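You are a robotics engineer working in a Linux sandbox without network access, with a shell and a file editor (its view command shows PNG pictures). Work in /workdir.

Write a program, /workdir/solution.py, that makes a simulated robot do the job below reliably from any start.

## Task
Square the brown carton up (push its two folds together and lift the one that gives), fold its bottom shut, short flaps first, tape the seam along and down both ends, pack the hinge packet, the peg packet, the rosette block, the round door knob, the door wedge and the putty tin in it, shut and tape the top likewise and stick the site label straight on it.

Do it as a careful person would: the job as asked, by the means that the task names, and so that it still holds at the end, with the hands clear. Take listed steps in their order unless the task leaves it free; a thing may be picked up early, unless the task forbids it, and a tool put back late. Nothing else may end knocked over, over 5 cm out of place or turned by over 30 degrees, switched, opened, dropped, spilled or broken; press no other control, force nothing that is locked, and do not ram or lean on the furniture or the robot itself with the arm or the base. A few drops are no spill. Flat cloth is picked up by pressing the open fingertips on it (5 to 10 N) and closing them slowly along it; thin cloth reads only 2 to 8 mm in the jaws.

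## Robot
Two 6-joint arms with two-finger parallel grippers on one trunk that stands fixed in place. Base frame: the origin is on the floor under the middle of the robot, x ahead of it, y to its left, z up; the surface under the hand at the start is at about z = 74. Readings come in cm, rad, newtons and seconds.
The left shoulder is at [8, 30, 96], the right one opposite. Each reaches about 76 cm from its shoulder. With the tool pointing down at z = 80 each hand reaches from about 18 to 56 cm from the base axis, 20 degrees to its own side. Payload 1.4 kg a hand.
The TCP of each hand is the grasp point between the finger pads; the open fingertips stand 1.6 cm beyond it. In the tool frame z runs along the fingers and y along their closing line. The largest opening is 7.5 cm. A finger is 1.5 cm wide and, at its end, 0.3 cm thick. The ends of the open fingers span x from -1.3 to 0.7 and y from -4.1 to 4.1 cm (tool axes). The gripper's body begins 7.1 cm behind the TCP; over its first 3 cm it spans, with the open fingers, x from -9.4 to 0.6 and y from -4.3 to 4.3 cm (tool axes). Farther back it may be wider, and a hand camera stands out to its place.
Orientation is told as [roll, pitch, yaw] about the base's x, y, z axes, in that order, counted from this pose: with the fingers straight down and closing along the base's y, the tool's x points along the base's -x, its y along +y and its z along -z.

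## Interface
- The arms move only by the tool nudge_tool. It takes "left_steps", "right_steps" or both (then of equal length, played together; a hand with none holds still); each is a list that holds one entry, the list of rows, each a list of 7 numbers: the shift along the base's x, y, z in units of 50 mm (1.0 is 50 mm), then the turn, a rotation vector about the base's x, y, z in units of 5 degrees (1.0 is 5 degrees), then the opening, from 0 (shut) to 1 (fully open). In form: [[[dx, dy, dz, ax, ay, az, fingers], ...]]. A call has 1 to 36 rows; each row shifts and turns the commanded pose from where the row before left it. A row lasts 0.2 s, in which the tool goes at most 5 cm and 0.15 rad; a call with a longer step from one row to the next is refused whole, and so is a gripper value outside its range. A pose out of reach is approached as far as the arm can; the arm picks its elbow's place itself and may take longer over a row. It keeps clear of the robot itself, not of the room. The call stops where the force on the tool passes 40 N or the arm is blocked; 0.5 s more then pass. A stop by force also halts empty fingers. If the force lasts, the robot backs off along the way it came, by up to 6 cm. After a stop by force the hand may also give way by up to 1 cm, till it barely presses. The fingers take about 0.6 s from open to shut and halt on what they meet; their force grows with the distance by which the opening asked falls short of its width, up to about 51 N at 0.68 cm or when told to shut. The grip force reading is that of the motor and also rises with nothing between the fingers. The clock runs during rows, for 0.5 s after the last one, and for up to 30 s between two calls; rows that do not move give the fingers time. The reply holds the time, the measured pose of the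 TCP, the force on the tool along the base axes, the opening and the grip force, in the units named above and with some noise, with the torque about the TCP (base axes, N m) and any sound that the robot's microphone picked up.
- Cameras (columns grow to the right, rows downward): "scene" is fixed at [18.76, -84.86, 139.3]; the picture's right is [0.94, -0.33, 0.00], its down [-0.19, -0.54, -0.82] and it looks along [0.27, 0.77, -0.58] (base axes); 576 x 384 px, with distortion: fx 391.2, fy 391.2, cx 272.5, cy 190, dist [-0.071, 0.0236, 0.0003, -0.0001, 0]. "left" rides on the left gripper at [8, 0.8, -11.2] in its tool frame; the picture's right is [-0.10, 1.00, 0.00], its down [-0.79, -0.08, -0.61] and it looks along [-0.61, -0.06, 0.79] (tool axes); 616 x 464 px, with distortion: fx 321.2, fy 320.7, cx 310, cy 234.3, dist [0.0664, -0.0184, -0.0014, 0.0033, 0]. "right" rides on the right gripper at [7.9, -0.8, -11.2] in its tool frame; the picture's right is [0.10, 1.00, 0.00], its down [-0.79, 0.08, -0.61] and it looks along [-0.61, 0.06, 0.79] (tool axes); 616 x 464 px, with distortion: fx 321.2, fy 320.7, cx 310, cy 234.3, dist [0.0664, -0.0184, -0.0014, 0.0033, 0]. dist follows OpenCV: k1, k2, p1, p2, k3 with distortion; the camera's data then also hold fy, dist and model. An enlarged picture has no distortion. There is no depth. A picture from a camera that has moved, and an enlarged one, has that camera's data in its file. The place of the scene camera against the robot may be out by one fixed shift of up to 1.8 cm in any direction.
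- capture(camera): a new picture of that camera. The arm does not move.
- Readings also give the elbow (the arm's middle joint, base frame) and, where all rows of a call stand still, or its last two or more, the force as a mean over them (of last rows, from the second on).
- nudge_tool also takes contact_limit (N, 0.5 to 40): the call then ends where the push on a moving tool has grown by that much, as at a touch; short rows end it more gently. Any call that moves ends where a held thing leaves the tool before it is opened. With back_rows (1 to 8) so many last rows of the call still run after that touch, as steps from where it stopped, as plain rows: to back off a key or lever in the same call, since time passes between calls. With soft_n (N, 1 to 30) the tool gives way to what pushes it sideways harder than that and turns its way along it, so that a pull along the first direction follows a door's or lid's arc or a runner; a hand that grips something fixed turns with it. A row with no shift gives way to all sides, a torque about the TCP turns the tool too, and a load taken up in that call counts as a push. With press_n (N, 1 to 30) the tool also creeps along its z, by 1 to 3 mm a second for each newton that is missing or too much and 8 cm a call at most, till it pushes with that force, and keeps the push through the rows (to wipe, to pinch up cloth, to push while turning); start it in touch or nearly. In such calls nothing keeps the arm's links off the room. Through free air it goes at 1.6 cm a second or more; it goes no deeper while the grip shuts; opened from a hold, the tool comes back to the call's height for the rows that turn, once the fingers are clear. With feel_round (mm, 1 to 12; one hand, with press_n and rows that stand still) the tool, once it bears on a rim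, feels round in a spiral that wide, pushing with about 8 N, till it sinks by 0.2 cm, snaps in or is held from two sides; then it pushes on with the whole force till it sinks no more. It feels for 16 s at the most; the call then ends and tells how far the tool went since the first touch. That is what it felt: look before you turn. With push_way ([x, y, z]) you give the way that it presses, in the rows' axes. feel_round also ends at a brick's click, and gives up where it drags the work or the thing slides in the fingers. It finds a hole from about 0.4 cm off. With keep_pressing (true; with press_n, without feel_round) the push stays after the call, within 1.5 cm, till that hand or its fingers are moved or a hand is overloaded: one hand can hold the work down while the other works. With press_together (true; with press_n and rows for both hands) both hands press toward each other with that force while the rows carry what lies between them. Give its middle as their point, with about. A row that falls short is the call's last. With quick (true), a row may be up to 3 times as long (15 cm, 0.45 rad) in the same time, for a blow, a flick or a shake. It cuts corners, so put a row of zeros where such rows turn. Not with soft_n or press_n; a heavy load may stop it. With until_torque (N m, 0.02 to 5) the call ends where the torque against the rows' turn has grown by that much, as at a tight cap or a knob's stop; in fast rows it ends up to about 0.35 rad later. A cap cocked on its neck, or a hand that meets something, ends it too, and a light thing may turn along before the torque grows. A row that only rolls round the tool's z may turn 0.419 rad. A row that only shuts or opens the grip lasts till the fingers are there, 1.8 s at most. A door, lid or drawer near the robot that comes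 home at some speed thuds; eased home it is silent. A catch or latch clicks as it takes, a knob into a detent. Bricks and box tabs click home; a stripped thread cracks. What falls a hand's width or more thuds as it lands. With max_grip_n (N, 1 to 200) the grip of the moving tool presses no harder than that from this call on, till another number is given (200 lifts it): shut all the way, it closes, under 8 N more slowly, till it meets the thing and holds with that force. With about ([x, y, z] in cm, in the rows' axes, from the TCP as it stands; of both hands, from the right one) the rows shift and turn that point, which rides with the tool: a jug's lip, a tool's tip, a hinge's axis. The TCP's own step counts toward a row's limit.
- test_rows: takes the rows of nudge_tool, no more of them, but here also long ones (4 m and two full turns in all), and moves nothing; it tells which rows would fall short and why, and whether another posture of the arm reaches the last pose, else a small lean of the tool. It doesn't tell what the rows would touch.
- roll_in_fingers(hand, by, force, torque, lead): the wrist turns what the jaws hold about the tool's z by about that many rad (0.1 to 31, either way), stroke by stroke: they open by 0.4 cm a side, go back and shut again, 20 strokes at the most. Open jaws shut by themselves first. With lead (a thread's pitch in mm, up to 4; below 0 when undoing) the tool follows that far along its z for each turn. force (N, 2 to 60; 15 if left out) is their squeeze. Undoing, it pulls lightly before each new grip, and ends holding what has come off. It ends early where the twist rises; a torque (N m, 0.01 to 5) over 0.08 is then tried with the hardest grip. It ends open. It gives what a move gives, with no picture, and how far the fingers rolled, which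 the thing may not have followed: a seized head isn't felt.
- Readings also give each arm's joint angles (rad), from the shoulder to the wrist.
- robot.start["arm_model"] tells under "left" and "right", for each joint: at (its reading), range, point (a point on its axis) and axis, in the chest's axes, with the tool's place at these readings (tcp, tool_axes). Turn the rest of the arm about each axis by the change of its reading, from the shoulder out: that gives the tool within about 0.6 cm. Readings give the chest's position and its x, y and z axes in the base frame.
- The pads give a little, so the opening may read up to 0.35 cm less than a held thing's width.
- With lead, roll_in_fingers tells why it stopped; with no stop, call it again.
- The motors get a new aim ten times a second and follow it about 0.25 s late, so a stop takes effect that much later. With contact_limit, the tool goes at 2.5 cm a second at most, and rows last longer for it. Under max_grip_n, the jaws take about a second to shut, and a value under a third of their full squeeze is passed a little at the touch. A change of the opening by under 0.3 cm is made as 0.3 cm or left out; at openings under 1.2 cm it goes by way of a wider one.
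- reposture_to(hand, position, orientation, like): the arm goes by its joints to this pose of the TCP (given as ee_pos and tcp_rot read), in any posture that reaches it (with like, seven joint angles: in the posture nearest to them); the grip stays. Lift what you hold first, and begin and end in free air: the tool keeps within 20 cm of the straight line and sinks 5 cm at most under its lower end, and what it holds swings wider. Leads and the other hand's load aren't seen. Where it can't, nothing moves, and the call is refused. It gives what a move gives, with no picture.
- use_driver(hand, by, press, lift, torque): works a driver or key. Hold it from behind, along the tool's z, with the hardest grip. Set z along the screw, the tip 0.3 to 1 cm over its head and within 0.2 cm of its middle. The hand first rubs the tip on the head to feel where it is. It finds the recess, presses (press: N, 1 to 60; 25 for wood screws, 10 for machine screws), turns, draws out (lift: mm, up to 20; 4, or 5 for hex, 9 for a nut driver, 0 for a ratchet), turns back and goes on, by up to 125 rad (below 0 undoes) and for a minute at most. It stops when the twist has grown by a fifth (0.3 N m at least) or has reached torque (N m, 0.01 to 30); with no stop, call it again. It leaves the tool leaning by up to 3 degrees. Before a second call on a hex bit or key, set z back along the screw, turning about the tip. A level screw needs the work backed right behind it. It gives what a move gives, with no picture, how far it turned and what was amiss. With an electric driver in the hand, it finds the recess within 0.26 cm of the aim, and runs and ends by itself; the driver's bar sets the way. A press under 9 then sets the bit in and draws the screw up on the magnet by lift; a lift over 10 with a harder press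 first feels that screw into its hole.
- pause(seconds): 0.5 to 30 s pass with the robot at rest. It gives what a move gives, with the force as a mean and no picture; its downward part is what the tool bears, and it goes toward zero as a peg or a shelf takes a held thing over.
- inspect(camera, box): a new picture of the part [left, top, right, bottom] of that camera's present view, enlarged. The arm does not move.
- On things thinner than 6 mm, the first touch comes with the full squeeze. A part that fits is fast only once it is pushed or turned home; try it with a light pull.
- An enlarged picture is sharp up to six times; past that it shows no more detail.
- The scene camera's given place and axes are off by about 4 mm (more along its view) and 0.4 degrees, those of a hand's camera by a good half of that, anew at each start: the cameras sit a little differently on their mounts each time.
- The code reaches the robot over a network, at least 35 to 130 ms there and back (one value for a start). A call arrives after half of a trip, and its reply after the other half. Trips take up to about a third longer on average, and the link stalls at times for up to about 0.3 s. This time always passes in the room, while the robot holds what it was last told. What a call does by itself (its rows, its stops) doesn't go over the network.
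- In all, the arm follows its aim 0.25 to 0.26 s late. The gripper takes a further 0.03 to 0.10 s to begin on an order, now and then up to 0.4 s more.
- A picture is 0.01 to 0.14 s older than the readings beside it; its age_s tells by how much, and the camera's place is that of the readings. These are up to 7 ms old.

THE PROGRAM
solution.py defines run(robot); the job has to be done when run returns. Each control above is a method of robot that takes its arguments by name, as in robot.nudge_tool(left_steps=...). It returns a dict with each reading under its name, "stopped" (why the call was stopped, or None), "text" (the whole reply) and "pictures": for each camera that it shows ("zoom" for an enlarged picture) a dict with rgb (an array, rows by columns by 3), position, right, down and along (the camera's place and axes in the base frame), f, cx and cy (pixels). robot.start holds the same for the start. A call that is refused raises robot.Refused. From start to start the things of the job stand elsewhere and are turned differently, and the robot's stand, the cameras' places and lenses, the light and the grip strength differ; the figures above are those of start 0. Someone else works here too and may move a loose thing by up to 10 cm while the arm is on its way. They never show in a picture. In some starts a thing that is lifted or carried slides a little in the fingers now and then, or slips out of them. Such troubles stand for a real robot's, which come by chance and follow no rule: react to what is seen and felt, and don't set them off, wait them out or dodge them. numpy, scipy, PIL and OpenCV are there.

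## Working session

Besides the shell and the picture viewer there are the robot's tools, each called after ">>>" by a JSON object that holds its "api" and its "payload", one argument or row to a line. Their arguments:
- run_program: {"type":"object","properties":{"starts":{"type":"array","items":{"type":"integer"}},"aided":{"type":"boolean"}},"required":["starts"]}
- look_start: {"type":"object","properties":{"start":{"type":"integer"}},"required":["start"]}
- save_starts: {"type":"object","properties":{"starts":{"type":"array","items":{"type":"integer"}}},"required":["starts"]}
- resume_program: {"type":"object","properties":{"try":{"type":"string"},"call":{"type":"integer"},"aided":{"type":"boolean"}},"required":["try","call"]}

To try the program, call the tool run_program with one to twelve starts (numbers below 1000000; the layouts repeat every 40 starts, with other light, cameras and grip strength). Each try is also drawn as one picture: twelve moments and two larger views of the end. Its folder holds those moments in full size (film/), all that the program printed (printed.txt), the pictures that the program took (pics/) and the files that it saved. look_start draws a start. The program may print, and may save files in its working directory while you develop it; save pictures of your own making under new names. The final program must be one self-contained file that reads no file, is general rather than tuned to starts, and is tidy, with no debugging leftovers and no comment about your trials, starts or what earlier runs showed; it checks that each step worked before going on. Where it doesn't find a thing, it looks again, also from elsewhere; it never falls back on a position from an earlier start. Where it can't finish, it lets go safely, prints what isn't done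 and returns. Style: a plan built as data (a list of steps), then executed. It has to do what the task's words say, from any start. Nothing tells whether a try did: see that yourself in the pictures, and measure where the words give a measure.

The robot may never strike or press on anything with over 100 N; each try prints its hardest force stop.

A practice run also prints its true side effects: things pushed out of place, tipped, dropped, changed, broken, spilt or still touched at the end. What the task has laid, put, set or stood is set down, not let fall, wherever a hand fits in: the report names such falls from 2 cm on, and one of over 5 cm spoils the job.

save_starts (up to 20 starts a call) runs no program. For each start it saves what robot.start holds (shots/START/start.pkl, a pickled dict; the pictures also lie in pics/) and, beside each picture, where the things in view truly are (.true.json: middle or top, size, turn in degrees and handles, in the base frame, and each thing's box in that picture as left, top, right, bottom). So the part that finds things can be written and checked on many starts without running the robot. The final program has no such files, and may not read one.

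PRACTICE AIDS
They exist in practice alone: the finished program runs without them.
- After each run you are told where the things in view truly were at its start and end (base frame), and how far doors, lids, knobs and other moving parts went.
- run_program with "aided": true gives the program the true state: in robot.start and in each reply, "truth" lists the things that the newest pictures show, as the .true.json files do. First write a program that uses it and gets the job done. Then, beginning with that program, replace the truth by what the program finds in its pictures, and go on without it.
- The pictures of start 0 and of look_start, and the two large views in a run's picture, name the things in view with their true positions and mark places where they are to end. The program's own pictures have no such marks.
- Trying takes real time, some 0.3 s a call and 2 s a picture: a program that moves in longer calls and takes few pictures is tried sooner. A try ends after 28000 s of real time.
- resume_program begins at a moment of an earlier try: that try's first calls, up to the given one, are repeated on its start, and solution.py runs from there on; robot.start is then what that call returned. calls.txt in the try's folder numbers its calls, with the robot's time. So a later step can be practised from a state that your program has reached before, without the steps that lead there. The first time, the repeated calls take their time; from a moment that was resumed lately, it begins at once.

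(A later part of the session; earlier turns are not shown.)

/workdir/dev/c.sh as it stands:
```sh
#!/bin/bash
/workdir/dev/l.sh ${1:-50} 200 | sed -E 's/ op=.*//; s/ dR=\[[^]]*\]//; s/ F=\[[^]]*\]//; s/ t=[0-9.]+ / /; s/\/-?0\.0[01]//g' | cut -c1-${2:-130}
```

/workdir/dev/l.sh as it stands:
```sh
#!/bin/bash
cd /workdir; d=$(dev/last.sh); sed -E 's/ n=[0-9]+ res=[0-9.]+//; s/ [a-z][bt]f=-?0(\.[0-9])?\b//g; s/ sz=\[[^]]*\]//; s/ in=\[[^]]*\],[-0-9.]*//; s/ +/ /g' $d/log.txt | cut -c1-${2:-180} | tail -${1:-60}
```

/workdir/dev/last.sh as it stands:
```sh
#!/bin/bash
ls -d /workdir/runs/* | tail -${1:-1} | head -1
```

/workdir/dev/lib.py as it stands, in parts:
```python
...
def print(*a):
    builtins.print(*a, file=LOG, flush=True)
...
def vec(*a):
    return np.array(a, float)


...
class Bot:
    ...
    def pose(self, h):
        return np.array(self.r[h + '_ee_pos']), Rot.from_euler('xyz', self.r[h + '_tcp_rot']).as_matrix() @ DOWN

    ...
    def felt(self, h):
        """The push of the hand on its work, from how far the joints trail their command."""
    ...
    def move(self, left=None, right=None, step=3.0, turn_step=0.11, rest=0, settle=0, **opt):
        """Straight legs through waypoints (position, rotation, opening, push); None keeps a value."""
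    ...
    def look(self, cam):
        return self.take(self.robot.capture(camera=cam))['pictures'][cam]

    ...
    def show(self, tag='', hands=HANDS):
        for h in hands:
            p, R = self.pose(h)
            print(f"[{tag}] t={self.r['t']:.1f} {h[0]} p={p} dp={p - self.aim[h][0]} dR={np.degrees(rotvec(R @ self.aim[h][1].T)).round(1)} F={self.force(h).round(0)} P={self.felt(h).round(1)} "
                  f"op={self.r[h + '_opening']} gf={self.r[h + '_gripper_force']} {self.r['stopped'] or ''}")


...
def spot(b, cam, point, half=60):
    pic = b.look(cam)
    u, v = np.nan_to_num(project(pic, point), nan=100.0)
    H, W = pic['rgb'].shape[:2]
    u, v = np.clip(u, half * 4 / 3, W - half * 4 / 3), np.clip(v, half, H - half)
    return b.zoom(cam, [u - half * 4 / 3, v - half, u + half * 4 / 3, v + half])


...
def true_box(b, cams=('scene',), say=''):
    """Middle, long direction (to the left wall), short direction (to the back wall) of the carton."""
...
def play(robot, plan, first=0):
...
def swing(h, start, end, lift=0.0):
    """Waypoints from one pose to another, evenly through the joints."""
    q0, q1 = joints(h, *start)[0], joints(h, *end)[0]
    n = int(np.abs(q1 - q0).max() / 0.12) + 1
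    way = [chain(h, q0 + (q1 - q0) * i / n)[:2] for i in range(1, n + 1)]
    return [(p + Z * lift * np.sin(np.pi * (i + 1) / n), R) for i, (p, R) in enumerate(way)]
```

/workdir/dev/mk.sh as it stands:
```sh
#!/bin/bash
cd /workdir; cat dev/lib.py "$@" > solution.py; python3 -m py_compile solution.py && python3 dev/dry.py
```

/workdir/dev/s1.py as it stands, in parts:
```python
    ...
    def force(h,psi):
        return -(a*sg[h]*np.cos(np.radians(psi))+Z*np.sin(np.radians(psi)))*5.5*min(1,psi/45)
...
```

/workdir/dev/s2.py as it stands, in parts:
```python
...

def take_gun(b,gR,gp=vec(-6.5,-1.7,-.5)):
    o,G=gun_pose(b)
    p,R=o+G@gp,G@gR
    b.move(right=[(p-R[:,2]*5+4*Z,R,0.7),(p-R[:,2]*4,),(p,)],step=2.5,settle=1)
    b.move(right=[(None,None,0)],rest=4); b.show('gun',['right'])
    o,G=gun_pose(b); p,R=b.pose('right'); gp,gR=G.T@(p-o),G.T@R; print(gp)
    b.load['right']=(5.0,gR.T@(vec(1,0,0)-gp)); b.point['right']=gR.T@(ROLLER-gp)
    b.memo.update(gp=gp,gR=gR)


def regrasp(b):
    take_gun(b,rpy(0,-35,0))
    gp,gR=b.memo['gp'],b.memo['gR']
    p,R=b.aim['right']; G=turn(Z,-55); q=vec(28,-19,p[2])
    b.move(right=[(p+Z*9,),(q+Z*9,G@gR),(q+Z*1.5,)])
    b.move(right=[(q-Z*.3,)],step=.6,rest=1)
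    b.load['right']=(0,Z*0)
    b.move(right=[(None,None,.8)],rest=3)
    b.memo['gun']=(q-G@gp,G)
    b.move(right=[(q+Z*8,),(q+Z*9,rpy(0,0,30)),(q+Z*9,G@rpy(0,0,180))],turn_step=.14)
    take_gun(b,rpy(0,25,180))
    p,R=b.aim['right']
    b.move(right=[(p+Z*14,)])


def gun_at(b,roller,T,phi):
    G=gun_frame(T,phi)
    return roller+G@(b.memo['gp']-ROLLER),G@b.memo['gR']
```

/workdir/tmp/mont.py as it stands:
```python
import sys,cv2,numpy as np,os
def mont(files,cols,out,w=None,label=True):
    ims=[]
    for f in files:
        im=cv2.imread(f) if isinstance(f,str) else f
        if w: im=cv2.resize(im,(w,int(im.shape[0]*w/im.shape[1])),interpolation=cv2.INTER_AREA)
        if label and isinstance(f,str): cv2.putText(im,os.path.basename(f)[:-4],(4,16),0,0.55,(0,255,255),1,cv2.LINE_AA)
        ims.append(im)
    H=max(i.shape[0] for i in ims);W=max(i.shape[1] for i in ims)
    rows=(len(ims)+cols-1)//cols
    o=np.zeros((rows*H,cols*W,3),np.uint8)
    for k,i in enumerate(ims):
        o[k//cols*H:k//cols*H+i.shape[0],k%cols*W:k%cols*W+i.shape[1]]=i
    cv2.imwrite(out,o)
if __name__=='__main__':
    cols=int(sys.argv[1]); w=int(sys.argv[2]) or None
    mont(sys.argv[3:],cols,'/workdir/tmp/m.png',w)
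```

>>> {"api": "resume_program", "payload": {
  "try": "039_start0",
  "call": 77,
  "aided": true
}}

```text
start 0: the program crashed; ended at 208 s after 31 calls; force stops 1, the hardest at 40 N; side effects: site carton back bottom is still touched; site carton front bottom is still touched; picture: runs/048_start0/film.png
truly, at the start (base frame, cm): brown carton middle [43.5, 4.0, 74.2], turned -90.0 degrees; hinge packet middle [35.1, 28.1, 75.4], turned -179.0 degrees; brown carton inside top [39.0, 4.0, 82.8], turned -90.0 degrees; peg packet middle [32.9, 41.0, 75.7], turned -21.0 degrees; rosette block middle [62.6, 12.4, 75.2], turned -23.0 degrees; round door knob middle [46.6, 30.4, 75.9], turned 103.0 degrees; door wedge middle [59.4, 23.2, 75.5], turned -88.0 degrees; putty tin middle [63.4, 35.5, 75.7], turned -34.0 degrees; site label middle [42.0, -50.0, 81.5], turned -90.0 degrees; brown carton back bottom flap middle [34.1, -13.0, 75.2], turned to 0.0 degrees (shut 90.0, open 0.0); brown carton front bottom flap middle [34.1, 4.0, 74.2], turned to 0.0 degrees (shut 90.0, open 0.0); brown carton left bottom flap middle [34.5, 7.5, 74.9], turned to 0.0 degrees (shut 90.0, open 0.0); brown carton right bottom flap middle [34.5, -16.5, 74.5], turned to -0.0 degrees (shut 90.0, open 0.0); brown carton back wall middle [43.5, -13.0, 75.2], turned to 178.0 degrees (shut 90.0, open 0.0); brown carton left wall middle [43.5, 7.5, 74.9], turned to 2.0 degrees (shut 90.0, open 0.0); brown carton right wall middle [43.5, -16.5, 74.5], turned to 2.0 degrees (shut 90.0, open 0.0)
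truly, at the end (base frame, cm): brown carton middle [31.0, 2.6, 87.6], turned -96.0 degrees; brown carton inside top [39.6, 1.6, 92.1], turned -96.0 degrees; rosette block middle [62.7, 12.4, 75.2], turned -22.0 degrees; door wedge middle [59.4, 23.2, 75.5], turned -88.0 degrees; putty tin middle [63.4, 35.5, 75.7], turned -34.0 degrees; site label middle [42.0, -50.0, 81.5], turned -90.0 degrees; brown carton left bottom flap middle [40.6, 9.7, 92.2], turned to 91.1 degrees (shut 90.0, open 0.0); brown carton front bottom flap middle [35.3, 2.1, 92.9], turned to 87.6 degrees (shut 90.0, open 0.0); brown carton left wall middle [40.9, 14.0, 87.6], turned to 91.8 degrees (shut 90.0, open 0.0); brown carton back bottom flap middle [44.0, 1.7, 92.7], turned to 90.3 degrees (shut 90.0, open 0.0); blue tape gun middle [45.9, -35.3, 76.9], turned 5.0 degrees; brown carton back wall middle [48.3, 1.3, 87.6], turned to 88.2 degrees (shut 90.0, open 0.0); label feeder middle [44.6, -50.0, 77.7], turned -90.0 degrees; brown carton right bottom flap middle [38.7, -5.9, 92.3], turned to 90.3 degrees (shut 90.0, open 0.0); brown carton front top flap middle [30.8, 2.6, 78.3], turned to -2.0 degrees (shut 90.0, open 0.0); brown carton back top flap middle [48.0, 1.3, 78.3], turned to 3.5 degrees (shut 90.0, open 0.0)
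truly, parts that move: brown carton back bottom flap turns from 90 (shut) to 0 (open) degrees: 0 at the start, -5.1 to 90.3 on the way, 90.3 at the end; brown carton front bottom flap turns from 90 (shut) to 0 (open) degrees: 0 at the start, -0.9 to 87.9 on the way, 87.6 at the end; brown carton left bottom flap turns from 90 (shut) to 0 (open) degrees: 0 at the start, 0 to 91.4 on the way, 91.1 at the end; brown carton right bottom flap turns from 90 (shut) to 0 (open) degrees: -0 at the start, -0 to 90.6 on the way, 90.3 at the end; brown carton back wall turns from 90 (shut) to 0 (open) degrees: 178 at the start, 87.9 to 178 on the way, 88.2 at the end; brown carton left wall turns from 90 (shut) to 0 (open) degrees: 2 at the start, 2 to 92.1 on the way, 91.8 at the end; brown carton right wall turns from 90 (shut) to 0 (open) degrees: 2 at the start, 2 to 92.1 on the way, 91.8 at the end; brown carton right top flap turns from 90 (shut) to 0 (open) degrees: 0.1 at the start, 0.1 to 0.1 on the way, 0.1 at the end
Traceback (most recent call last):
  File "solution.py", line 620, in run
    play(robot,[(square,),(stand_up,vec(42,0,0)),(twist,vec(38.5,0,0),3),(short_flaps,),(nop,),(nop,),(nop,),(long_flaps,),(regrasp,)],2)
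    ~~~~^^^^^^^^^^^^^^^^^^^^^^^^^^^^^^^^^^^^^^^^^^^^^^^^^^^^^^^^^^^^^^^^^^^^^^^^^^^^^^^^^^^^^^^^^^^^^^^^^^^^^^^^^^^^^^^^^^^^^^^^^^^^^^^^^
  File "solution.py", line 434, in play
    step(b, *args)
    ~~~~^^^^^^^^^^
  File "solution.py", line 570, in regrasp
    take_gun(b,rpy(0,-35,0))
    ~~~~~~~~^^^^^^^^^^^^^^^^
  File "solution.py", line 562, in take_gun
    b.move(right=[(p-R[:,2]*5+4*Z,R,0.7),(p-R[:,2]*4,),(p,)],step=2.5,settle=1)
    ~~~~~~^^^^^^^^^^^^^^^^^^^^^^^^^^^^^^^^^^^^^^^^^^^^^^^^^^^^^^^^^^^^^^^^^^^^^
  File "solution.py", line 205, in move
    assert ok or opt.get('contact_limit'), self.r['stopped']
           ^^^^^^^^^^^^^^^^^^^^^^^^^^^^^^
AssertionError: stopped in row 11 (right hand): the force on the tool passed its limit at 40 N (the readings are from after the stop); the commanded pose is now the measured one
```

```bash
cd /workdir; dev/c.sh 70 150
```

```text
 !! taken || stopped: None
resumed /workdir/runs/039_start0/state.pkl 172.8 0.31
<start> m=[38.76 -0.07 87.6 ] a=94 s=2 th=88 btf=1 fbf=1 lbf=91 rbf=90
[(array([38.38, 8.8 , 98.06]), array([ 0.04, -0.74, -0.68])), (array([39.4 , -8.82, 98.05]), array([-0.04, 0.74, -0.68]))]
[pre] l p=[46.67 10.79 98.69] dp=[-0.16 0.26 -0.58] P=[ 0.2 -0.6 0.8]
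[pre] r p=[ 30.58 -10.88 98.59] dp=[-0.11 -0.21 -0.74] P=[0.2 0.1 1.5]
<pre> m=[38.76 -0.07 87.6 ] a=94 s=2 th=88 btf=1 fbf=1 lbf=91 rbf=90
[pinch] l p=[46.87 10.65 98.93] dp=[ 0.04 0.12 -0.34] P=[-0.4 -0.1 0.1]
[pinch] r p=[ 30.91 -10.78 98.73] dp=[ 0.22 -0.11 -0.6 ] P=[-0.7 -0.1 0.8]
<pinch> m=[38.9 0.11 87.66] a=94 s=1 th=88 bbf=-4 btf=1 fbf=3 lbf=91 rbf=90
<turned> m=[39.01 -0.07 87.88] a=84 s=-8/0.02 th=88 bbf=-5 btf=1 fbf=1 lbf=91 rbf=90
[(12, 24)] l p=[45.46 9.84 98.61] dp=[-0.26 0.58 -0.2 ] P=[-1.4 -0.3 -2.2]
[(12, 24)] r p=[31.36 -9.33 98.18] dp=[ 0.08 -0.07 -0.63] P=[ 2.7 -4.5 0.2]
<A> m=[38.36 0.61 87.58] a=86 s=-6 th=88 bbf=18 fbf=25 lbf=91 rbf=90
[(36, 48)] l p=[43.71 10.05 97.63] dp=[0.21 0.53 0.35] P=[-1.2 -1.1 -4. ]
[(36, 48)] r p=[33.44 -9.66 96.23] dp=[-0.06 -0.14 -1.05] P=[ 2.7 -3.3 -0. ]
<A> m=[38.88 0.52 87.58] a=85 s=-6 th=89 bbf=45 fbf=49 lbf=91 rbf=90
[(58, 66)] l p=[42.93 10.11 96.4 ] dp=[0.57 0.46 0.79] P=[-0.2 -2.1 -4.5]
[(58, 66)] r p=[34.31 -9.73 94.39] dp=[-0.33 -0.08 -1.22] P=[ 2.3 -2.6 -0.6]
<A> m=[39.18 0.53 87.57] a=85 s=-6 th=88 bbf=60 fbf=67 lbf=91 rbf=90
[back] l p=[45.76 9.63 98.49] dp=[ 0.65 0.3 -0.03] P=[-2.3 -0.1 -0.8]
[back] r p=[34.31 -9.62 95.17] dp=[-0.12 0. -0.84] P=[ 0.8 -2. 0.9]
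<back> m=[39.4 0.44 87.71] a=85 s=-7 th=88 bbf=29 btf=2 fbf=62 lbf=91 rbf=90
[out] l p=[ 44.1 13.13 102.6 ] dp=[0.5 0.1 0.01] P=[-2.6 0.9 0.2]
[out] r p=[34.3 -9.61 95.17] dp=[-0.13 0.01 -0.84] P=[ 1. -1.9 0.8]
<out> m=[39.44 0.47 87.67] a=85 s=-7 th=88 bbf=28 btf=2 fbf=62 lbf=91 rbf=90
[hook] l p=[ 42.67 3.97 100.49] dp=[ 0.03 0.19 -0.33] P=[-0.5 0.2 1. ]
[hook] r p=[34.31 -9.61 95.19] dp=[-0.12 0.01 -0.82] P=[ 1. -1.9 0.8]
<hook> m=[39.49 0.47 87.67] a=85 s=-7 th=88 bbf=28 btf=2 fbf=61 lbf=91 rbf=90
[62] l p=[39.11 4.18 98.26] dp=[ 0.16 -0.02 1.31] P=[ -2.8 -1.7 -10.1]
[62] r p=[34.15 -9.57 95.04] dp=[-0.28 0.05 -0.97] P=[ 1.5 -2.4 1.3]
<62> m=[39.22 0.53 87.59] a=85 s=-7 th=88 bbf=58 fbf=62 lbf=91 rbf=90
[slid] l p=[39.02 7.58 97.03] dp=[-0.46 -1.79 -0.01] P=[ 0.1 3.9 -12. ]
[slid] r p=[34.13 -9.49 95.12] dp=[-0.3 0.13 -0.89] P=[ 0.6 -2.8 2.9]
<slid> m=[39.2 1.13 87.64] a=85 s=-3 th=92 bbf=71 fbf=63 lbf=91 rbf=90
[rout] l p=[38.95 8.14 96.7 ] dp=[-0.53 -1.23 -0.34] P=[ 0.3 3. -11.4]
[rout] r p=[ 34.45 -17.64 100.08] dp=[-0.18 0.26 0.33] P=[ 0.6 0.1 -1.6]
<rout> m=[39.14 1.5 87.91] a=85/-0.03 s=-3 th=92 bbf=76 fbf=67 lbf=91 rbf=90
[hold] l p=[38.9 8.66 94.4 ] dp=[-0.67 -0.7 0.11] P=[ 0.6 1.4 -18.9]
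[hold] r p=[ 34.72 -17.88 99.89] dp=[0.09 0.02 0.14] P=[-0.2 -0.1 -0.1]
<hold> m=[39.42 1.92 87.55] a=84 s=-4 th=92 bbf=90 fbf=88 ftf=-1 lbf=91 rbf=90
== 7 long_flaps done at t=204.6
gun unseen
gun [45.9, -35.3, 76.9] 5.0 0
 !! stopped in row 11 (right hand): the force on the tool passed its limit at 40 N (the readings are from after the stop); the commanded pose is now t
```

```bash
cd /workdir; tail -5 runs/048_start0/calls.txt | cut -c1-400; ls runs/048_start0/film; tail -2 runs/048_start0/rec.txt
```

```text
104 199.6 s capture
105 204.6 s nudge_tool
106 204.7 s capture
107 204.8 s capture
108 208.0 s nudge_tool
00_173s.png
01_173s.png
02_176s.png
03_179s.png
04_180s.png
05_183s.png
06_185s.png
07_190s.png
08_192s.png
09_198s.png
10_200s.png
11_208s.png
left 0.4012 0.4475 1.683 1.043 1.1126 -1.2273 0.414 0.339 0.0 1.604 1.011 0.948 -1.234 -0.8 -1.1 23.9 -0.06 -0.12 -0.06 -0.78 1.0 1.0 -1.0 0.94 -0.75
right -0.007 0.0646 1.7969 1.3 1.5838 0.013 -0.003 0.056 0.0 1.78 1.314 1.56 -0.017 0.1 -0.6 1.8 0.05 0.08 0.0 -1.0 1.0 1.0 -1.0 1.0 1.0
```

View /workdir/runs/048_start0/film.png

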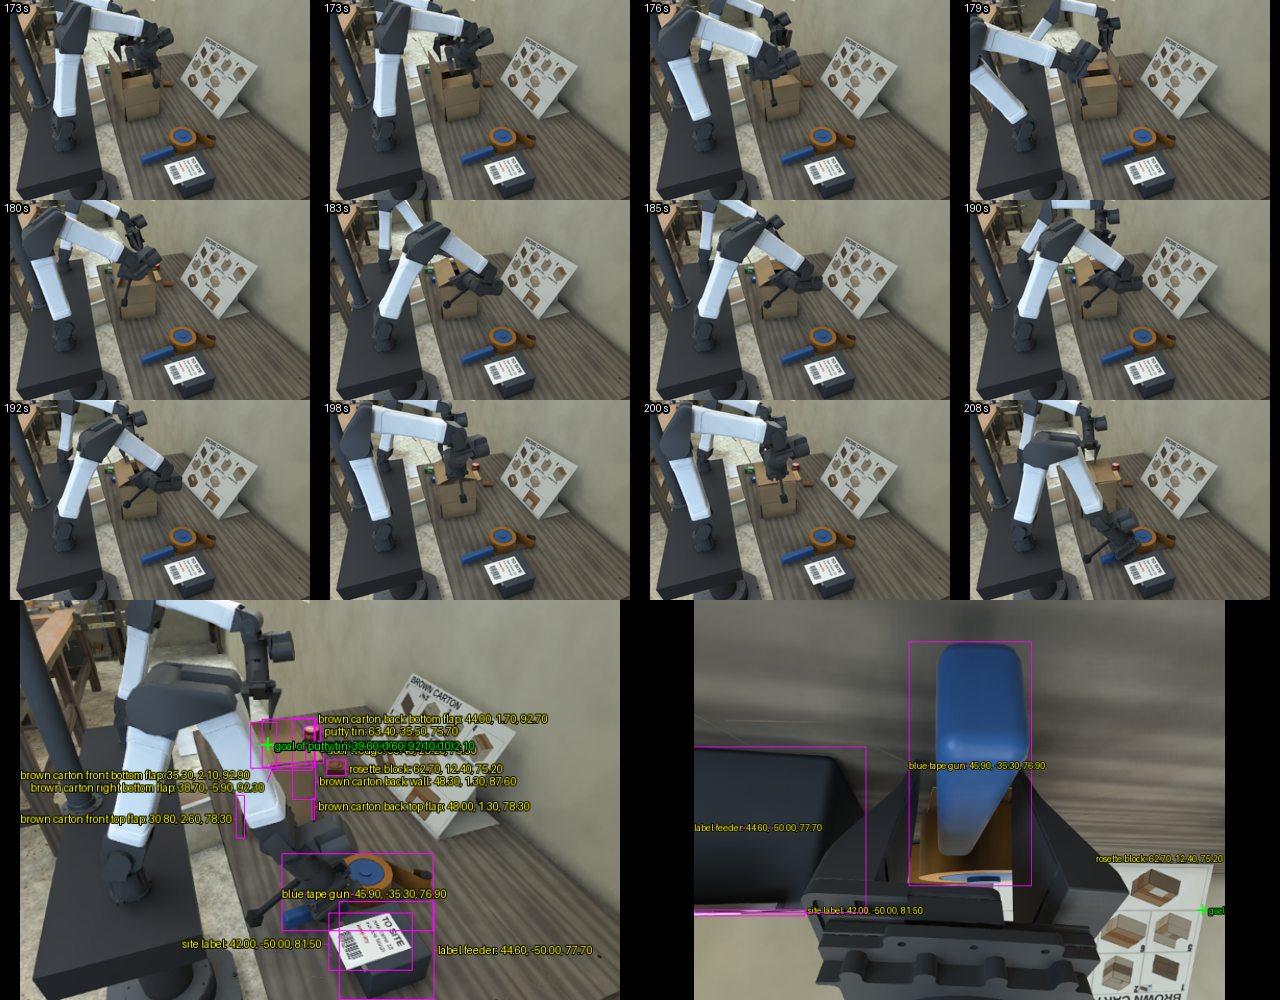

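```bash
cd /workdir; grep -n "gp *=\|gR *=" dev/e*.py | head; sed -n 1,40p dev/e7.py | cut -c1-220
```

```text
dev/e5.py:6:    gp,gR=vec(-6.5,-1.7,0),rpy(0,-35,0)
dev/e5.py:11:    G=turn(Z,g['yaw']); o=vec(*g['centre']); p,R=b.pose('right'); gp,gR=G.T@(p-o),G.T@R; print(gp)
dev/e6.py:6:    gp,gR=vec(-6.5,-1.7,0),rpy(0,-35,0)
dev/e6.py:11:    G=turn(Z,g['yaw']); o=vec(*g['centre']); p,R=b.pose('right'); gp,gR=G.T@(p-o),G.T@R; print(gp)
def lift_test(b,rho,th,F,op=0,psi=0,dz=0):
    m,C=true_carton(b,say=f'--- rho{rho} th{th} F{F} op{op}') if not DRY else (vec(43,-3,82.5),np.eye(3))
    a=C[:,1]; yaw=np.degrees(np.arctan2(a[1],a[0]))-90; m=m+dz*Z
    S={'left':1,'right':-1}
    def at(p,out,F):
        R={s:rpy(-s*rho,th,yaw)@turn(Z,s*psi) for s in (1,-1)}
        return {h:(tip(p+s*a*(LEN/2+.35+out),R[s]),R[s],op,-s*a*F) for h,s in S.items()}
    def run(*w,**o): return b.move(**{h:[x[h] for x in w] for h in S},**o)
    def st(t):
        print(t,'tips',tipof(b,'left'),tipof(b,'right'),b.force('left'),b.force('right')); true_carton(b,say=t)
    if b.aim['right'][0][2]>92: run(at(m+10*Z,7,0))
    run(at(m,3,0))
    run(at(m,.5,0),at(m,0,F),step=1,rest=1); st('sq')
    run(at(m+3*Z,0,F),step=1,rest=1); st('3')
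    run(at(m,0,F),at(m,0,0),at(m,3,0),step=1)
def run(robot):
    b=Bot(robot)
    square(b)
    lift_test(b,62,-30,5)
    lift_test(b,62,-30,10)
    lift_test(b,40,-20,6)
    lift_test(b,60,-65,6,1,-90,1.5)
```

```bash
cd /workdir; python3 - <<'E'
s=open('dev/s2.py').read()
s=s.replace("gp=vec(-6.5,-1.7,-.5)","gp=vec(-7,-1.7,.1)")
s=s.replace("b.move(right=[(p-R[:,2]*5+4*Z,R,0.7),(p-R[:,2]*4,),(p,)],step=2.5,settle=1)","b.move(right=[(p-R[:,2]*4+5*Z,R,0.7),(p-R[:,2]*3.5,)],step=2.5)\n    b.move(right=[(p,)],step=1,settle=1)")
open('dev/s2.py','w').write(s)
E
cat > dev/e13.py <<'E'
def nop(b): pass
def ready(b):
    m,a,s=true_box(b,say='box')
    end=gun_at(b,m-a*20+Z*0,a,5)
    way=swing('right',b.aim['right'],end,5)
    b.move(right=way,settle=1); b.show('ready'); b.look('scene'); b.look('left'); b.look('right'); print(b.truth.get('blue tape gun'))
def run(robot):
    play(robot,[(square,),(stand_up,vec(42,0,0)),(twist,vec(38.5,0,0),3),(short_flaps,),(nop,),(nop,),(nop,),(long_flaps,),(regrasp,),(ready,)],2)
E
dev/mk.sh dev/s1.py dev/s2.py dev/s3.py dev/e13.py
```

```text
short_flaps: margin 0.06 right [ 39.5 -18.4 103.5] [ 0.05  0.27  1.4   1.47  0.7  -1.57] body gap 28.4
long_flaps: margin 0.07 right [ 34.3 -13.5  96.2] [ 0.01  0.53  1.81  1.33  0.11 -1.01] body gap 19.6
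dry ok, t=144
```

>>> {"api": "resume_program", "payload": {
  "try": "048_start0",
  "call": 105,
  "aided": true
}}

```text
start 0: the program ran to its end; ended at 241 s after 23 calls; force stops 0; side effects: site carton back bottom is still touched; site carton front bottom is still touched; picture: runs/049_start0/film.png
truly, at the start (base frame, cm): brown carton middle [43.5, 4.0, 74.2], turned -90.0 degrees; hinge packet middle [35.1, 28.1, 75.4], turned -179.0 degrees; brown carton inside top [39.0, 4.0, 82.8], turned -90.0 degrees; peg packet middle [32.9, 41.0, 75.7], turned -21.0 degrees; rosette block middle [62.6, 12.4, 75.2], turned -23.0 degrees; round door knob middle [46.6, 30.4, 75.9], turned 103.0 degrees; door wedge middle [59.4, 23.2, 75.5], turned -88.0 degrees; putty tin middle [63.4, 35.5, 75.7], turned -34.0 degrees; site label middle [42.0, -50.0, 81.5], turned -90.0 degrees; brown carton back bottom flap middle [34.1, -13.0, 75.2], turned to 0.0 degrees (shut 90.0, open 0.0); brown carton front bottom flap middle [34.1, 4.0, 74.2], turned to 0.0 degrees (shut 90.0, open 0.0); brown carton left bottom flap middle [34.5, 7.5, 74.9], turned to 0.0 degrees (shut 90.0, open 0.0); brown carton right bottom flap middle [34.5, -16.5, 74.5], turned to -0.0 degrees (shut 90.0, open 0.0); brown carton back wall middle [43.5, -13.0, 75.2], turned to 178.0 degrees (shut 90.0, open 0.0); brown carton left wall middle [43.5, 7.5, 74.9], turned to 2.0 degrees (shut 90.0, open 0.0); brown carton right wall middle [43.5, -16.5, 74.5], turned to 2.0 degrees (shut 90.0, open 0.0)
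truly, at the end (base frame, cm): brown carton middle [34.8, 3.3, 87.6], turned -88.0 degrees; hinge packet middle [35.1, 28.1, 75.4], turned -179.0 degrees; brown carton inside top [43.5, 3.6, 91.9], turned -88.0 degrees; peg packet middle [32.9, 41.0, 75.7], turned -21.0 degrees; rosette block middle [62.7, 12.4, 75.2], turned -22.0 degrees; putty tin middle [63.4, 35.5, 75.7], turned -34.0 degrees; site label middle [42.0, -50.0, 81.5], turned -90.0 degrees; brown carton left bottom flap middle [43.0, 11.2, 92.0], turned to 91.3 degrees (shut 90.0, open 0.0); brown carton front bottom flap middle [39.1, 3.4, 92.6], turned to 89.8 degrees (shut 90.0, open 0.0); brown carton left wall middle [42.9, 15.5, 87.5], turned to 87.8 degrees (shut 90.0, open 0.0); brown carton back bottom flap middle [47.9, 3.2, 92.6], turned to 88.2 degrees (shut 90.0, open 0.0); brown carton back wall middle [52.1, 3.4, 87.4], turned to 92.2 degrees (shut 90.0, open 0.0); brown carton right bottom flap middle [44.0, -4.5, 92.2], turned to 89.9 degrees (shut 90.0, open 0.0); brown carton front top flap middle [34.0, 3.2, 78.2], turned to -8.5 degrees (shut 90.0, open 0.0); brown carton right wall middle [44.0, -8.9, 87.5], turned to 87.8 degrees (shut 90.0, open 0.0); brown carton right top flap middle [43.8, -9.0, 78.5], turned to -1.2 degrees (shut 90.0, open 0.0)
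truly, parts that move: brown carton back bottom flap turns from 90 (shut) to 0 (open) degrees: 0 at the start, -5.1 to 90.3 on the way, 88.2 at the end; brown carton front bottom flap turns from 90 (shut) to 0 (open) degrees: 0 at the start, -0.9 to 90.4 on the way, 89.8 at the end; brown carton left bottom flap turns from 90 (shut) to 0 (open) degrees: 0 at the start, 0 to 91.9 on the way, 91.3 at the end; brown carton right bottom flap turns from 90 (shut) to 0 (open) degrees: -0 at the start, -0 to 92.1 on the way, 89.9 at the end; brown carton back wall turns from 90 (shut) to 0 (open) degrees: 178 at the start, 87.9 to 178 on the way, 92.2 at the end; brown carton left wall turns from 90 (shut) to 0 (open) degrees: 2 at the start, 2 to 92.1 on the way, 87.8 at the end; brown carton right wall turns from 90 (shut) to 0 (open) degrees: 2 at the start, 2 to 92.1 on the way, 87.8 at the end; brown carton right top flap turns from 90 (shut) to 0 (open) degrees: 0.1 at the start, -3.3 to 0.1 on the way, -1.2 at the end
```

```bash
cd /workdir; dev/l.sh 70 250
```

```text
resumed /workdir/runs/048_start0/state.pkl 204.6 0.03
gun [45.9, -35.3, 76.9] 5.0 0
[gun] t=211.8 r p=[ 39.06 -37.67 77. ] dp=[-0.01 -0.07 0. ] dR=[-0.4 -0.2 -0.3] F=[ 1. -1. -1.] P=[0.1 0.2 0.3] op=2.23 gf=51.3 
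gun [45.9, -35.1, 76.9] 4.0 0
[-7. -2.09 0.1 ]
 !! the right forearm leant on something, up to 18 N || stopped: None
 !! the right forearm leant on something, up to 23 N || stopped: None
 !! the right forearm leant on something, up to 23 N || stopped: None
 !! the right forearm leant on something, up to 22 N || stopped: None
gun [35.9, -23.1, 76.9] -61.0 0
 !! the right forearm leant on something, up to 15 N || stopped: None
 !! the right forearm leant on something, up to 26 N || stopped: None
 !! the right forearm leant on something, up to 40 N | hardest press of base, trunk or arm so far: 40 N | stopped in row 3 (right hand): the arm was blocked (forearm on something outside); the commanded pose is now the measured one || stopped: stoppe
 !! the right forearm leant on something, up to 9 N | hardest press of base, trunk or arm so far: 40 N || stopped: None
[gun] t=232.2 r p=[ 33.86 -14.58 81.25] dp=[-0.02 0.13 -0.02] dR=[0.4 0.1 0. ] F=[-0. -1. 2.] P=[ 0.1 -0.1 -0.2] op=0.0 gf=38.2 
gun [36.0, -23.1, 76.9] -62.0 0
[-8.53 2.11 4.35]
 !! the right forearm leant on something, up to 6 N | hardest press of base, trunk or arm so far: 40 N || stopped: None
== 8 regrasp done at t=234.2
<box> m=[43.5 3.33 87.4 ] a=93/-0.00 s=0/-0.02 th=88 bbf=88 fbf=90 ftf=-9 lbf=91 rbf=90
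 !! hardest press of base, trunk or arm so far: 40 N || stopped: None
 !! hardest press of base, trunk or arm so far: 40 N || stopped: None
[ready] t=240.8 l p=[41.85 9.75 95.05] dp=[2.28 0.39 0.76] dR=[-0.9 -5.4 1.2] F=[-1. 1. 5.] P=[ -1.8 -2.3 -21.1] op=4.73 gf=0.0 
[ready] t=240.8 r p=[ 41.23 -25.71 110.66] dp=[0.72 0.24 1.27] dR=[ 2.1 -5.1 0.6] F=[-0. -1. -3.] P=[-3.8 -0.8 -0.2] op=0.0 gf=38.1 
{'name': 'blue tape gun', 'centre': [36.0, -23.1, 76.9], 'size': [30.7, 12.5, 5.8], 'yaw': -62.0, 'tilt': 0, 'foot_top_z': [74.0, 79.8], 'handles': [[30.1, -15.7, 76.9]]}
== 9 ready done at t=240.8
```

```bash
cd /workdir; sed -i "s/G=turn(Z,-55); q=vec(28,-19,p\[2\])/G=turn(Z,-88); q=vec(28.5,-33,p[2])/" dev/s2.py; sed -i "s/b.move(right=\[(p+Z\*9,),(q+Z\*9,G@gR),(q+Z\*1.5,)\])/b.move(right=[(p+Z*11,),(q+Z*11,G@gR),(q+Z*2.5,)])/" dev/s2.py; dev/mk.sh dev/s1.py dev/s2.py dev/s3.py dev/e13.py
```

```text
short_flaps: margin 0.06 right [ 39.5 -18.4 103.5] [ 0.05  0.27  1.4   1.47  0.7  -1.57] body gap 28.4
long_flaps: margin 0.07 right [ 34.3 -13.5  96.2] [ 0.01  0.53  1.81  1.33  0.11 -1.01] body gap 19.6
dry ok, t=145
```

>>> {"api": "resume_program", "payload": {
  "try": "048_start0",
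  "call": 105,
  "aided": true
}}

```text
start 0: the program ran to its end; ended at 242 s after 24 calls; force stops 0; side effects: site carton back bottom is still touched; site carton front bottom is still touched; site tape gun is still touched; picture: runs/050_start0/film.png
truly, at the start (base frame, cm): brown carton middle [43.5, 4.0, 74.2], turned -90.0 degrees; hinge packet middle [35.1, 28.1, 75.4], turned -179.0 degrees; brown carton inside top [39.0, 4.0, 82.8], turned -90.0 degrees; peg packet middle [32.9, 41.0, 75.7], turned -21.0 degrees; rosette block middle [62.6, 12.4, 75.2], turned -23.0 degrees; round door knob middle [46.6, 30.4, 75.9], turned 103.0 degrees; door wedge middle [59.4, 23.2, 75.5], turned -88.0 degrees; putty tin middle [63.4, 35.5, 75.7], turned -34.0 degrees; site label middle [42.0, -50.0, 81.5], turned -90.0 degrees; brown carton back bottom flap middle [34.1, -13.0, 75.2], turned to 0.0 degrees (shut 90.0, open 0.0); brown carton front bottom flap middle [34.1, 4.0, 74.2], turned to 0.0 degrees (shut 90.0, open 0.0); brown carton left bottom flap middle [34.5, 7.5, 74.9], turned to 0.0 degrees (shut 90.0, open 0.0); brown carton right bottom flap middle [34.5, -16.5, 74.5], turned to -0.0 degrees (shut 90.0, open 0.0); brown carton back wall middle [43.5, -13.0, 75.2], turned to 178.0 degrees (shut 90.0, open 0.0); brown carton left wall middle [43.5, 7.5, 74.9], turned to 2.0 degrees (shut 90.0, open 0.0); brown carton right wall middle [43.5, -16.5, 74.5], turned to 2.0 degrees (shut 90.0, open 0.0)
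truly, at the end (base frame, cm): brown carton middle [31.1, 2.6, 87.6], turned -96.0 degrees; hinge packet middle [35.1, 28.1, 75.4], turned -179.0 degrees; brown carton inside top [39.7, 1.6, 92.1], turned -96.0 degrees; peg packet middle [32.9, 41.0, 75.7], turned -21.0 degrees; rosette block middle [62.7, 12.4, 75.2], turned -22.0 degrees; door wedge middle [59.4, 23.2, 75.5], turned -88.0 degrees; putty tin middle [63.4, 35.5, 75.7], turned -34.0 degrees; site label middle [42.0, -50.0, 81.5], turned -90.0 degrees; brown carton left bottom flap middle [40.7, 9.7, 92.2], turned to 91.1 degrees (shut 90.0, open 0.0); brown carton front bottom flap middle [35.4, 2.1, 92.8], turned to 88.3 degrees (shut 90.0, open 0.0); brown carton left wall middle [41.1, 14.0, 87.6], turned to 91.8 degrees (shut 90.0, open 0.0); brown carton back bottom flap middle [44.1, 1.7, 92.7], turned to 90.3 degrees (shut 90.0, open 0.0); blue tape gun middle [36.5, -24.6, 100.0], turned 129.0 degrees; brown carton back wall middle [48.4, 1.3, 87.6], turned to 88.2 degrees (shut 90.0, open 0.0); brown carton right bottom flap middle [38.8, -5.9, 92.3], turned to 90.6 degrees (shut 90.0, open 0.0); brown carton front top flap middle [30.9, 2.6, 78.3], turned to -2.7 degrees (shut 90.0, open 0.0)
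truly, parts that move: brown carton back bottom flap turns from 90 (shut) to 0 (open) degrees: 0 at the start, 0 to 90.3 on the way, 90.3 at the end; brown carton front bottom flap turns from 90 (shut) to 0 (open) degrees: 0 at the start, 0 to 88.3 on the way, 88.3 at the end; brown carton left bottom flap turns from 90 (shut) to 0 (open) degrees: 0 at the start, 0 to 91.1 on the way, 91.1 at the end; brown carton right bottom flap turns from 90 (shut) to 0 (open) degrees: -0 at the start, -0 to 90.6 on the way, 90.6 at the end; brown carton back wall turns from 90 (shut) to 0 (open) degrees: 178 at the start, 88.2 to 178 on the way, 88.2 at the end; brown carton left wall turns from 90 (shut) to 0 (open) degrees: 2 at the start, 2 to 91.8 on the way, 91.8 at the end; brown carton right wall turns from 90 (shut) to 0 (open) degrees: 2 at the start, 2 to 91.8 on the way, 91.8 at the end; brown carton front top flap turns from 90 (shut) to 0 (open) degrees: -1.9 at the start, -2.7 to -1.9 on the way, -2.7 at the end
```

```bash
cd /workdir; dev/l.sh 70 250; d=$(dev/last.sh); python3 tmp/mont.py 3 500 $(ls $d/pics/*.png | tail -3); tail -3 $d/calls.txt
```

```text
resumed /workdir/runs/048_start0/state.pkl 204.6 0.03
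gun unseen
gun [45.9, -35.3, 76.9] 5.0 0
[gun] t=211.7 r p=[ 39.09 -37.69 77.02] dp=[ 0.02 -0.09 0.02] dR=[-0.2 -0.3 -0.4] F=[ 1. -1. -1.] P=[ 0.3 0.4 -0.1] op=2.23 gf=51.3 
gun [45.9, -35.1, 76.9] 4.0 1
[-6.97 -2.11 0.12]
gun [30.7, -40.3, 76.9] -88.0 0
[gun] t=232.7 r p=[ 29.77 -33.16 77.18] dp=[1.01 0.2 0.18] dR=[ 0.6 -2.2 -0. ] F=[-0. 2. -0.] P=[-0.1 -0. -1.4] op=2.18 gf=51.3 
gun [31.5, -40.4, 76.9] -89.0 0
[-7.27 -1.6 0.28]
== 8 regrasp done at t=234.5
<box> m=[39.75 1.91 87.54] a=84/-0.00 s=-4/0.00 th=92 bbf=90 fbf=88 lbf=91 rbf=91
[ready] t=241.9 l p=[39.22 8.67 94.36] dp=[-0.35 -0.69 0.07] dR=[-2.4 0.3 -1.6] F=[-2. -1. 23.] P=[ 0.1 1.2 -18.9] op=4.67 gf=0.0 
[ready] t=241.9 r p=[ 37.06 -23.05 108.44] dp=[ 0.31 0.16 -0.15] dR=[ 0.5 -0.3 -0.4] F=[ 0. -1. -2.] P=[-0.8 -0.1 0.9] op=2.18 gf=50.7 
{'name': 'blue tape gun', 'centre': [36.5, -24.6, 100.0], 'size': [30.7, 12.5, 5.8], 'yaw': 129.0, 'tilt': 86, 'foot_top_z': [84.2, 115.9], 'handles': [[37.2, -23.5, 109.5]]}
== 9 ready done at t=241.9
127 242.0 s capture
128 242.1 s capture
129 242.2 s capture
```

View /workdir/tmp/m.png

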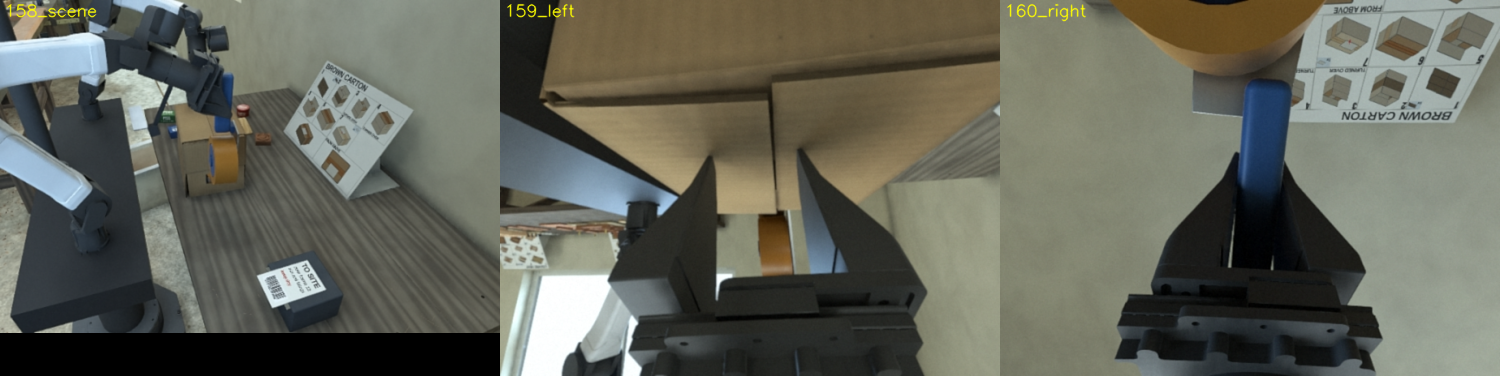

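```bash
cd /workdir; grep -n nudge runs/050_start0/calls.txt | tail -2; cat > dev/t1.py <<'E'
def tape_test(b):
    m,a,s=true_box(b,say='box')
    top=m+5.4*Z; rr=1.2
    def st(tag,pt=None):
        p,R=b.pose('right'); ro=p+R@b.point['right']; d=ro-top
        print(tag,'roller a,s,z',vec(d@a,d@s,d[2]).round(1),'P',b.felt('right').round(1),'F',b.force('right'))
        spot(b,'scene',top-a*9-Z*2 if pt is None else pt,45); true_box(b,say=tag); print([n for n in b.seen if 'tape' in n and 'gun' not in n])
    def at(y,z,phi,f=0*Z): return (*gun_at(b,top+a*y+Z*z,a,phi),None,f)
    b.move(right=[at(-15,-5,5)],step=1.5); st('near')
    b.move(right=[at(-13.4,-5,5),at(-13.4,-5,5,4*a)],step=.5,rest=3); st('touch')
    b.move(right=[at(-13.4,-2.5,5,4*a),at(-13.4,0,5,4*a)],step=.6); st('up')
    b.move(right=[at(-12.2-rr*np.cos(t),rr*np.sin(t),5,4*(a*np.cos(t)-Z*np.sin(t))) for t in np.radians([30,60,90])]+[at(-8,rr,5,-5*Z)],step=.6); st('edge')
    b.move(right=[at(-3,rr,5,-5*Z)],step=1); st('top')
    b.move(right=[at(-3,rr+3,5)],step=1); st('lift')
E
sed -i 's/(regrasp,),(ready,)\]/(regrasp,),(ready,),(tape_test,)]/' dev/e13.py; dev/mk.sh dev/s1.py dev/s2.py dev/s3.py dev/t1.py dev/e13.py
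```

```text
125:125 240.8 s nudge_tool
126:126 241.9 s nudge_tool
short_flaps: margin 0.06 right [ 39.5 -18.4 103.5] [ 0.05  0.27  1.4   1.47  0.7  -1.57] body gap 28.4
long_flaps: margin 0.07 right [ 34.3 -13.5  96.2] [ 0.01  0.53  1.81  1.33  0.11 -1.01] body gap 19.6
  File "/workdir/solution.py", line 627, in tape_test
    b.move(right=[at(-15,-5,5)],step=1.5); st('near')
                                           ~~^^^^^^^^
  File "/workdir/solution.py", line 625, in st
    spot(b,'scene',top-a*9-Z*2 if pt is None else pt,45); true_box(b,say=tag); print([n for n in b.seen if 'tape' in n and 'gun' not in n])
                                                                                                 ^^^^^^
AttributeError: 'Bot' object has no attribute 'seen'
```

```bash
cd /workdir; sed -i "s/print(\[n for n in b.seen if 'tape' in n and 'gun' not in n\])/print([t for n,t in b.truth.items() if 'tape' in n and 'gun' not in n])/" dev/t1.py; dev/mk.sh dev/s1.py dev/s2.py dev/s3.py dev/t1.py dev/e13.py
```

```text
short_flaps: margin 0.06 right [ 39.5 -18.4 103.5] [ 0.05  0.27  1.4   1.47  0.7  -1.57] body gap 28.4
long_flaps: margin 0.07 right [ 34.3 -13.5  96.2] [ 0.01  0.53  1.81  1.33  0.11 -1.01] body gap 19.6
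dry ok, t=157
```

>>> {"api": "resume_program", "payload": {
  "try": "050_start0",
  "call": 126,
  "aided": true
}}

```text
start 0: the program ran to its end; ended at 256 s after 25 calls; force stops 0; side effects: site carton back bottom is still touched; site carton front bottom is still touched; site tape gun is still touched; picture: runs/051_start0/film.png
truly, at the start (base frame, cm): brown carton middle [43.5, 4.0, 74.2], turned -90.0 degrees; hinge packet middle [35.1, 28.1, 75.4], turned -179.0 degrees; brown carton inside top [39.0, 4.0, 82.8], turned -90.0 degrees; peg packet middle [32.9, 41.0, 75.7], turned -21.0 degrees; rosette block middle [62.6, 12.4, 75.2], turned -23.0 degrees; round door knob middle [46.6, 30.4, 75.9], turned 103.0 degrees; door wedge middle [59.4, 23.2, 75.5], turned -88.0 degrees; putty tin middle [63.4, 35.5, 75.7], turned -34.0 degrees; site label middle [42.0, -50.0, 81.5], turned -90.0 degrees; brown carton back bottom flap middle [34.1, -13.0, 75.2], turned to 0.0 degrees (shut 90.0, open 0.0); brown carton front bottom flap middle [34.1, 4.0, 74.2], turned to 0.0 degrees (shut 90.0, open 0.0); brown carton left bottom flap middle [34.5, 7.5, 74.9], turned to 0.0 degrees (shut 90.0, open 0.0); brown carton right bottom flap middle [34.5, -16.5, 74.5], turned to -0.0 degrees (shut 90.0, open 0.0); brown carton back wall middle [43.5, -13.0, 75.2], turned to 178.0 degrees (shut 90.0, open 0.0); brown carton left wall middle [43.5, 7.5, 74.9], turned to 2.0 degrees (shut 90.0, open 0.0); brown carton right wall middle [43.5, -16.5, 74.5], turned to 2.0 degrees (shut 90.0, open 0.0)
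truly, at the end (base frame, cm): brown carton middle [31.1, 2.6, 87.6], turned -96.0 degrees; hinge packet middle [35.1, 28.1, 75.4], turned -179.0 degrees; brown carton inside top [39.8, 1.7, 92.1], turned -96.0 degrees; peg packet middle [32.9, 41.0, 75.7], turned -21.0 degrees; rosette block middle [62.7, 12.4, 75.2], turned -22.0 degrees; door wedge middle [59.4, 23.2, 75.5], turned -88.0 degrees; putty tin middle [63.4, 35.5, 75.7], turned -34.0 degrees; site label middle [42.0, -50.0, 81.5], turned -90.0 degrees; brown carton left bottom flap middle [40.8, 9.7, 92.2], turned to 91.1 degrees (shut 90.0, open 0.0); brown carton front bottom flap middle [35.4, 2.1, 92.8], turned to 88.5 degrees (shut 90.0, open 0.0); brown carton left wall middle [41.1, 14.0, 87.6], turned to 91.8 degrees (shut 90.0, open 0.0); brown carton back bottom flap middle [44.2, 1.7, 92.7], turned to 90.3 degrees (shut 90.0, open 0.0); blue tape gun middle [38.3, -8.4, 110.1], turned 149.0 degrees; brown carton back wall middle [48.5, 1.3, 87.6], turned to 88.2 degrees (shut 90.0, open 0.0); brown carton right bottom flap middle [38.8, -5.9, 92.3], turned to 90.6 degrees (shut 90.0, open 0.0); brown carton left top flap middle [41.1, 14.0, 78.6], turned to -0.0 degrees (shut 90.0, open 0.0)
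truly, parts that move: brown carton back bottom flap turns from 90 (shut) to 0 (open) degrees: 0 at the start, 0 to 90.3 on the way, 90.3 at the end; brown carton front bottom flap turns from 90 (shut) to 0 (open) degrees: 0 at the start, 0 to 88.5 on the way, 88.5 at the end; brown carton left bottom flap turns from 90 (shut) to 0 (open) degrees: 0 at the start, 0 to 91.1 on the way, 91.1 at the end; brown carton right bottom flap turns from 90 (shut) to 0 (open) degrees: -0 at the start, -0 to 90.6 on the way, 90.6 at the end; brown carton back wall turns from 90 (shut) to 0 (open) degrees: 178 at the start, 88.2 to 178 on the way, 88.2 at the end; brown carton left wall turns from 90 (shut) to 0 (open) degrees: 2 at the start, 2 to 91.8 on the way, 91.8 at the end; brown carton right wall turns from 90 (shut) to 0 (open) degrees: 2 at the start, 2 to 2 on the way, 2 at the end; brown carton front top flap turns from 90 (shut) to 0 (open) degrees: -1.9 at the start, -2.7 to -1.9 on the way, -2.7 at the end
```

```bash
cd /workdir; dev/l.sh 70 250; d=$(dev/last.sh); python3 tmp/mont.py 3 480 $(ls $d/pics/*zoom*.png | tail -6)
```

```text
resumed /workdir/runs/050_start0/state.pkl 241.9 0.06
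<box> m=[39.72 1.94 87.54] a=84/0.00 s=-5/-0.01 th=92 bbf=90 fbf=88 ftf=-3 lbf=91 rbf=91
near roller a,s,z [-14.2 -0. -5.2] P [-1.6 -0.7 2. ] F [-1.2 -1.8 -7.6]
<near> m=[39.75 1.97 87.53] a=84/0.01 s=-5/0.00 th=92 bbf=90 fbf=88 lbf=91 rbf=91
[]
touch roller a,s,z [-11.6 0.1 -4.8] P [-0.7 2.8 1.3] F [-0.1 -5.8 -7.5]
<touch> m=[39.75 1.97 87.53] a=84/0.01 s=-5/0.00 th=92 bbf=90 fbf=88 lbf=91 rbf=91
[]
up roller a,s,z [-11.6 0.3 0.2] P [-1. 2.8 1.4] F [-1.3 -6.2 -6.9]
<up> m=[39.75 1.97 87.53] a=84/0.01 s=-5/0.00 th=92 bbf=90 fbf=88 lbf=91 rbf=91
[]
edge roller a,s,z [-11.7 -2.8 -2.5] P [-0.7 0.7 1.1] F [-0.4 -4.3 -7.3]
<edge> m=[39.76 1.97 87.53] a=84/0.01 s=-5/-0.00 th=92 bbf=90 fbf=88 lbf=91 rbf=91
[]
top roller a,s,z [-11.5 -2.8 -2.9] P [-0.2 3.3 0.5] F [-0.6 -6.8 -6. ]
<top> m=[39.76 1.97 87.53] a=84/0.01 s=-5/-0.00 th=92 bbf=90 fbf=88 lbf=91 rbf=91
[]
lift roller a,s,z [-4.7 0.6 4.5] P [ 0.6 1.6 -2.1] F [-0.8 -1.4 -5.8]
<lift> m=[39.79 1.97 87.53] a=84/0.01 s=-5/-0.00 th=92 bbf=90 fbf=88 lbf=91 rbf=91
[]
== 10 tape_test done at t=255.9
```

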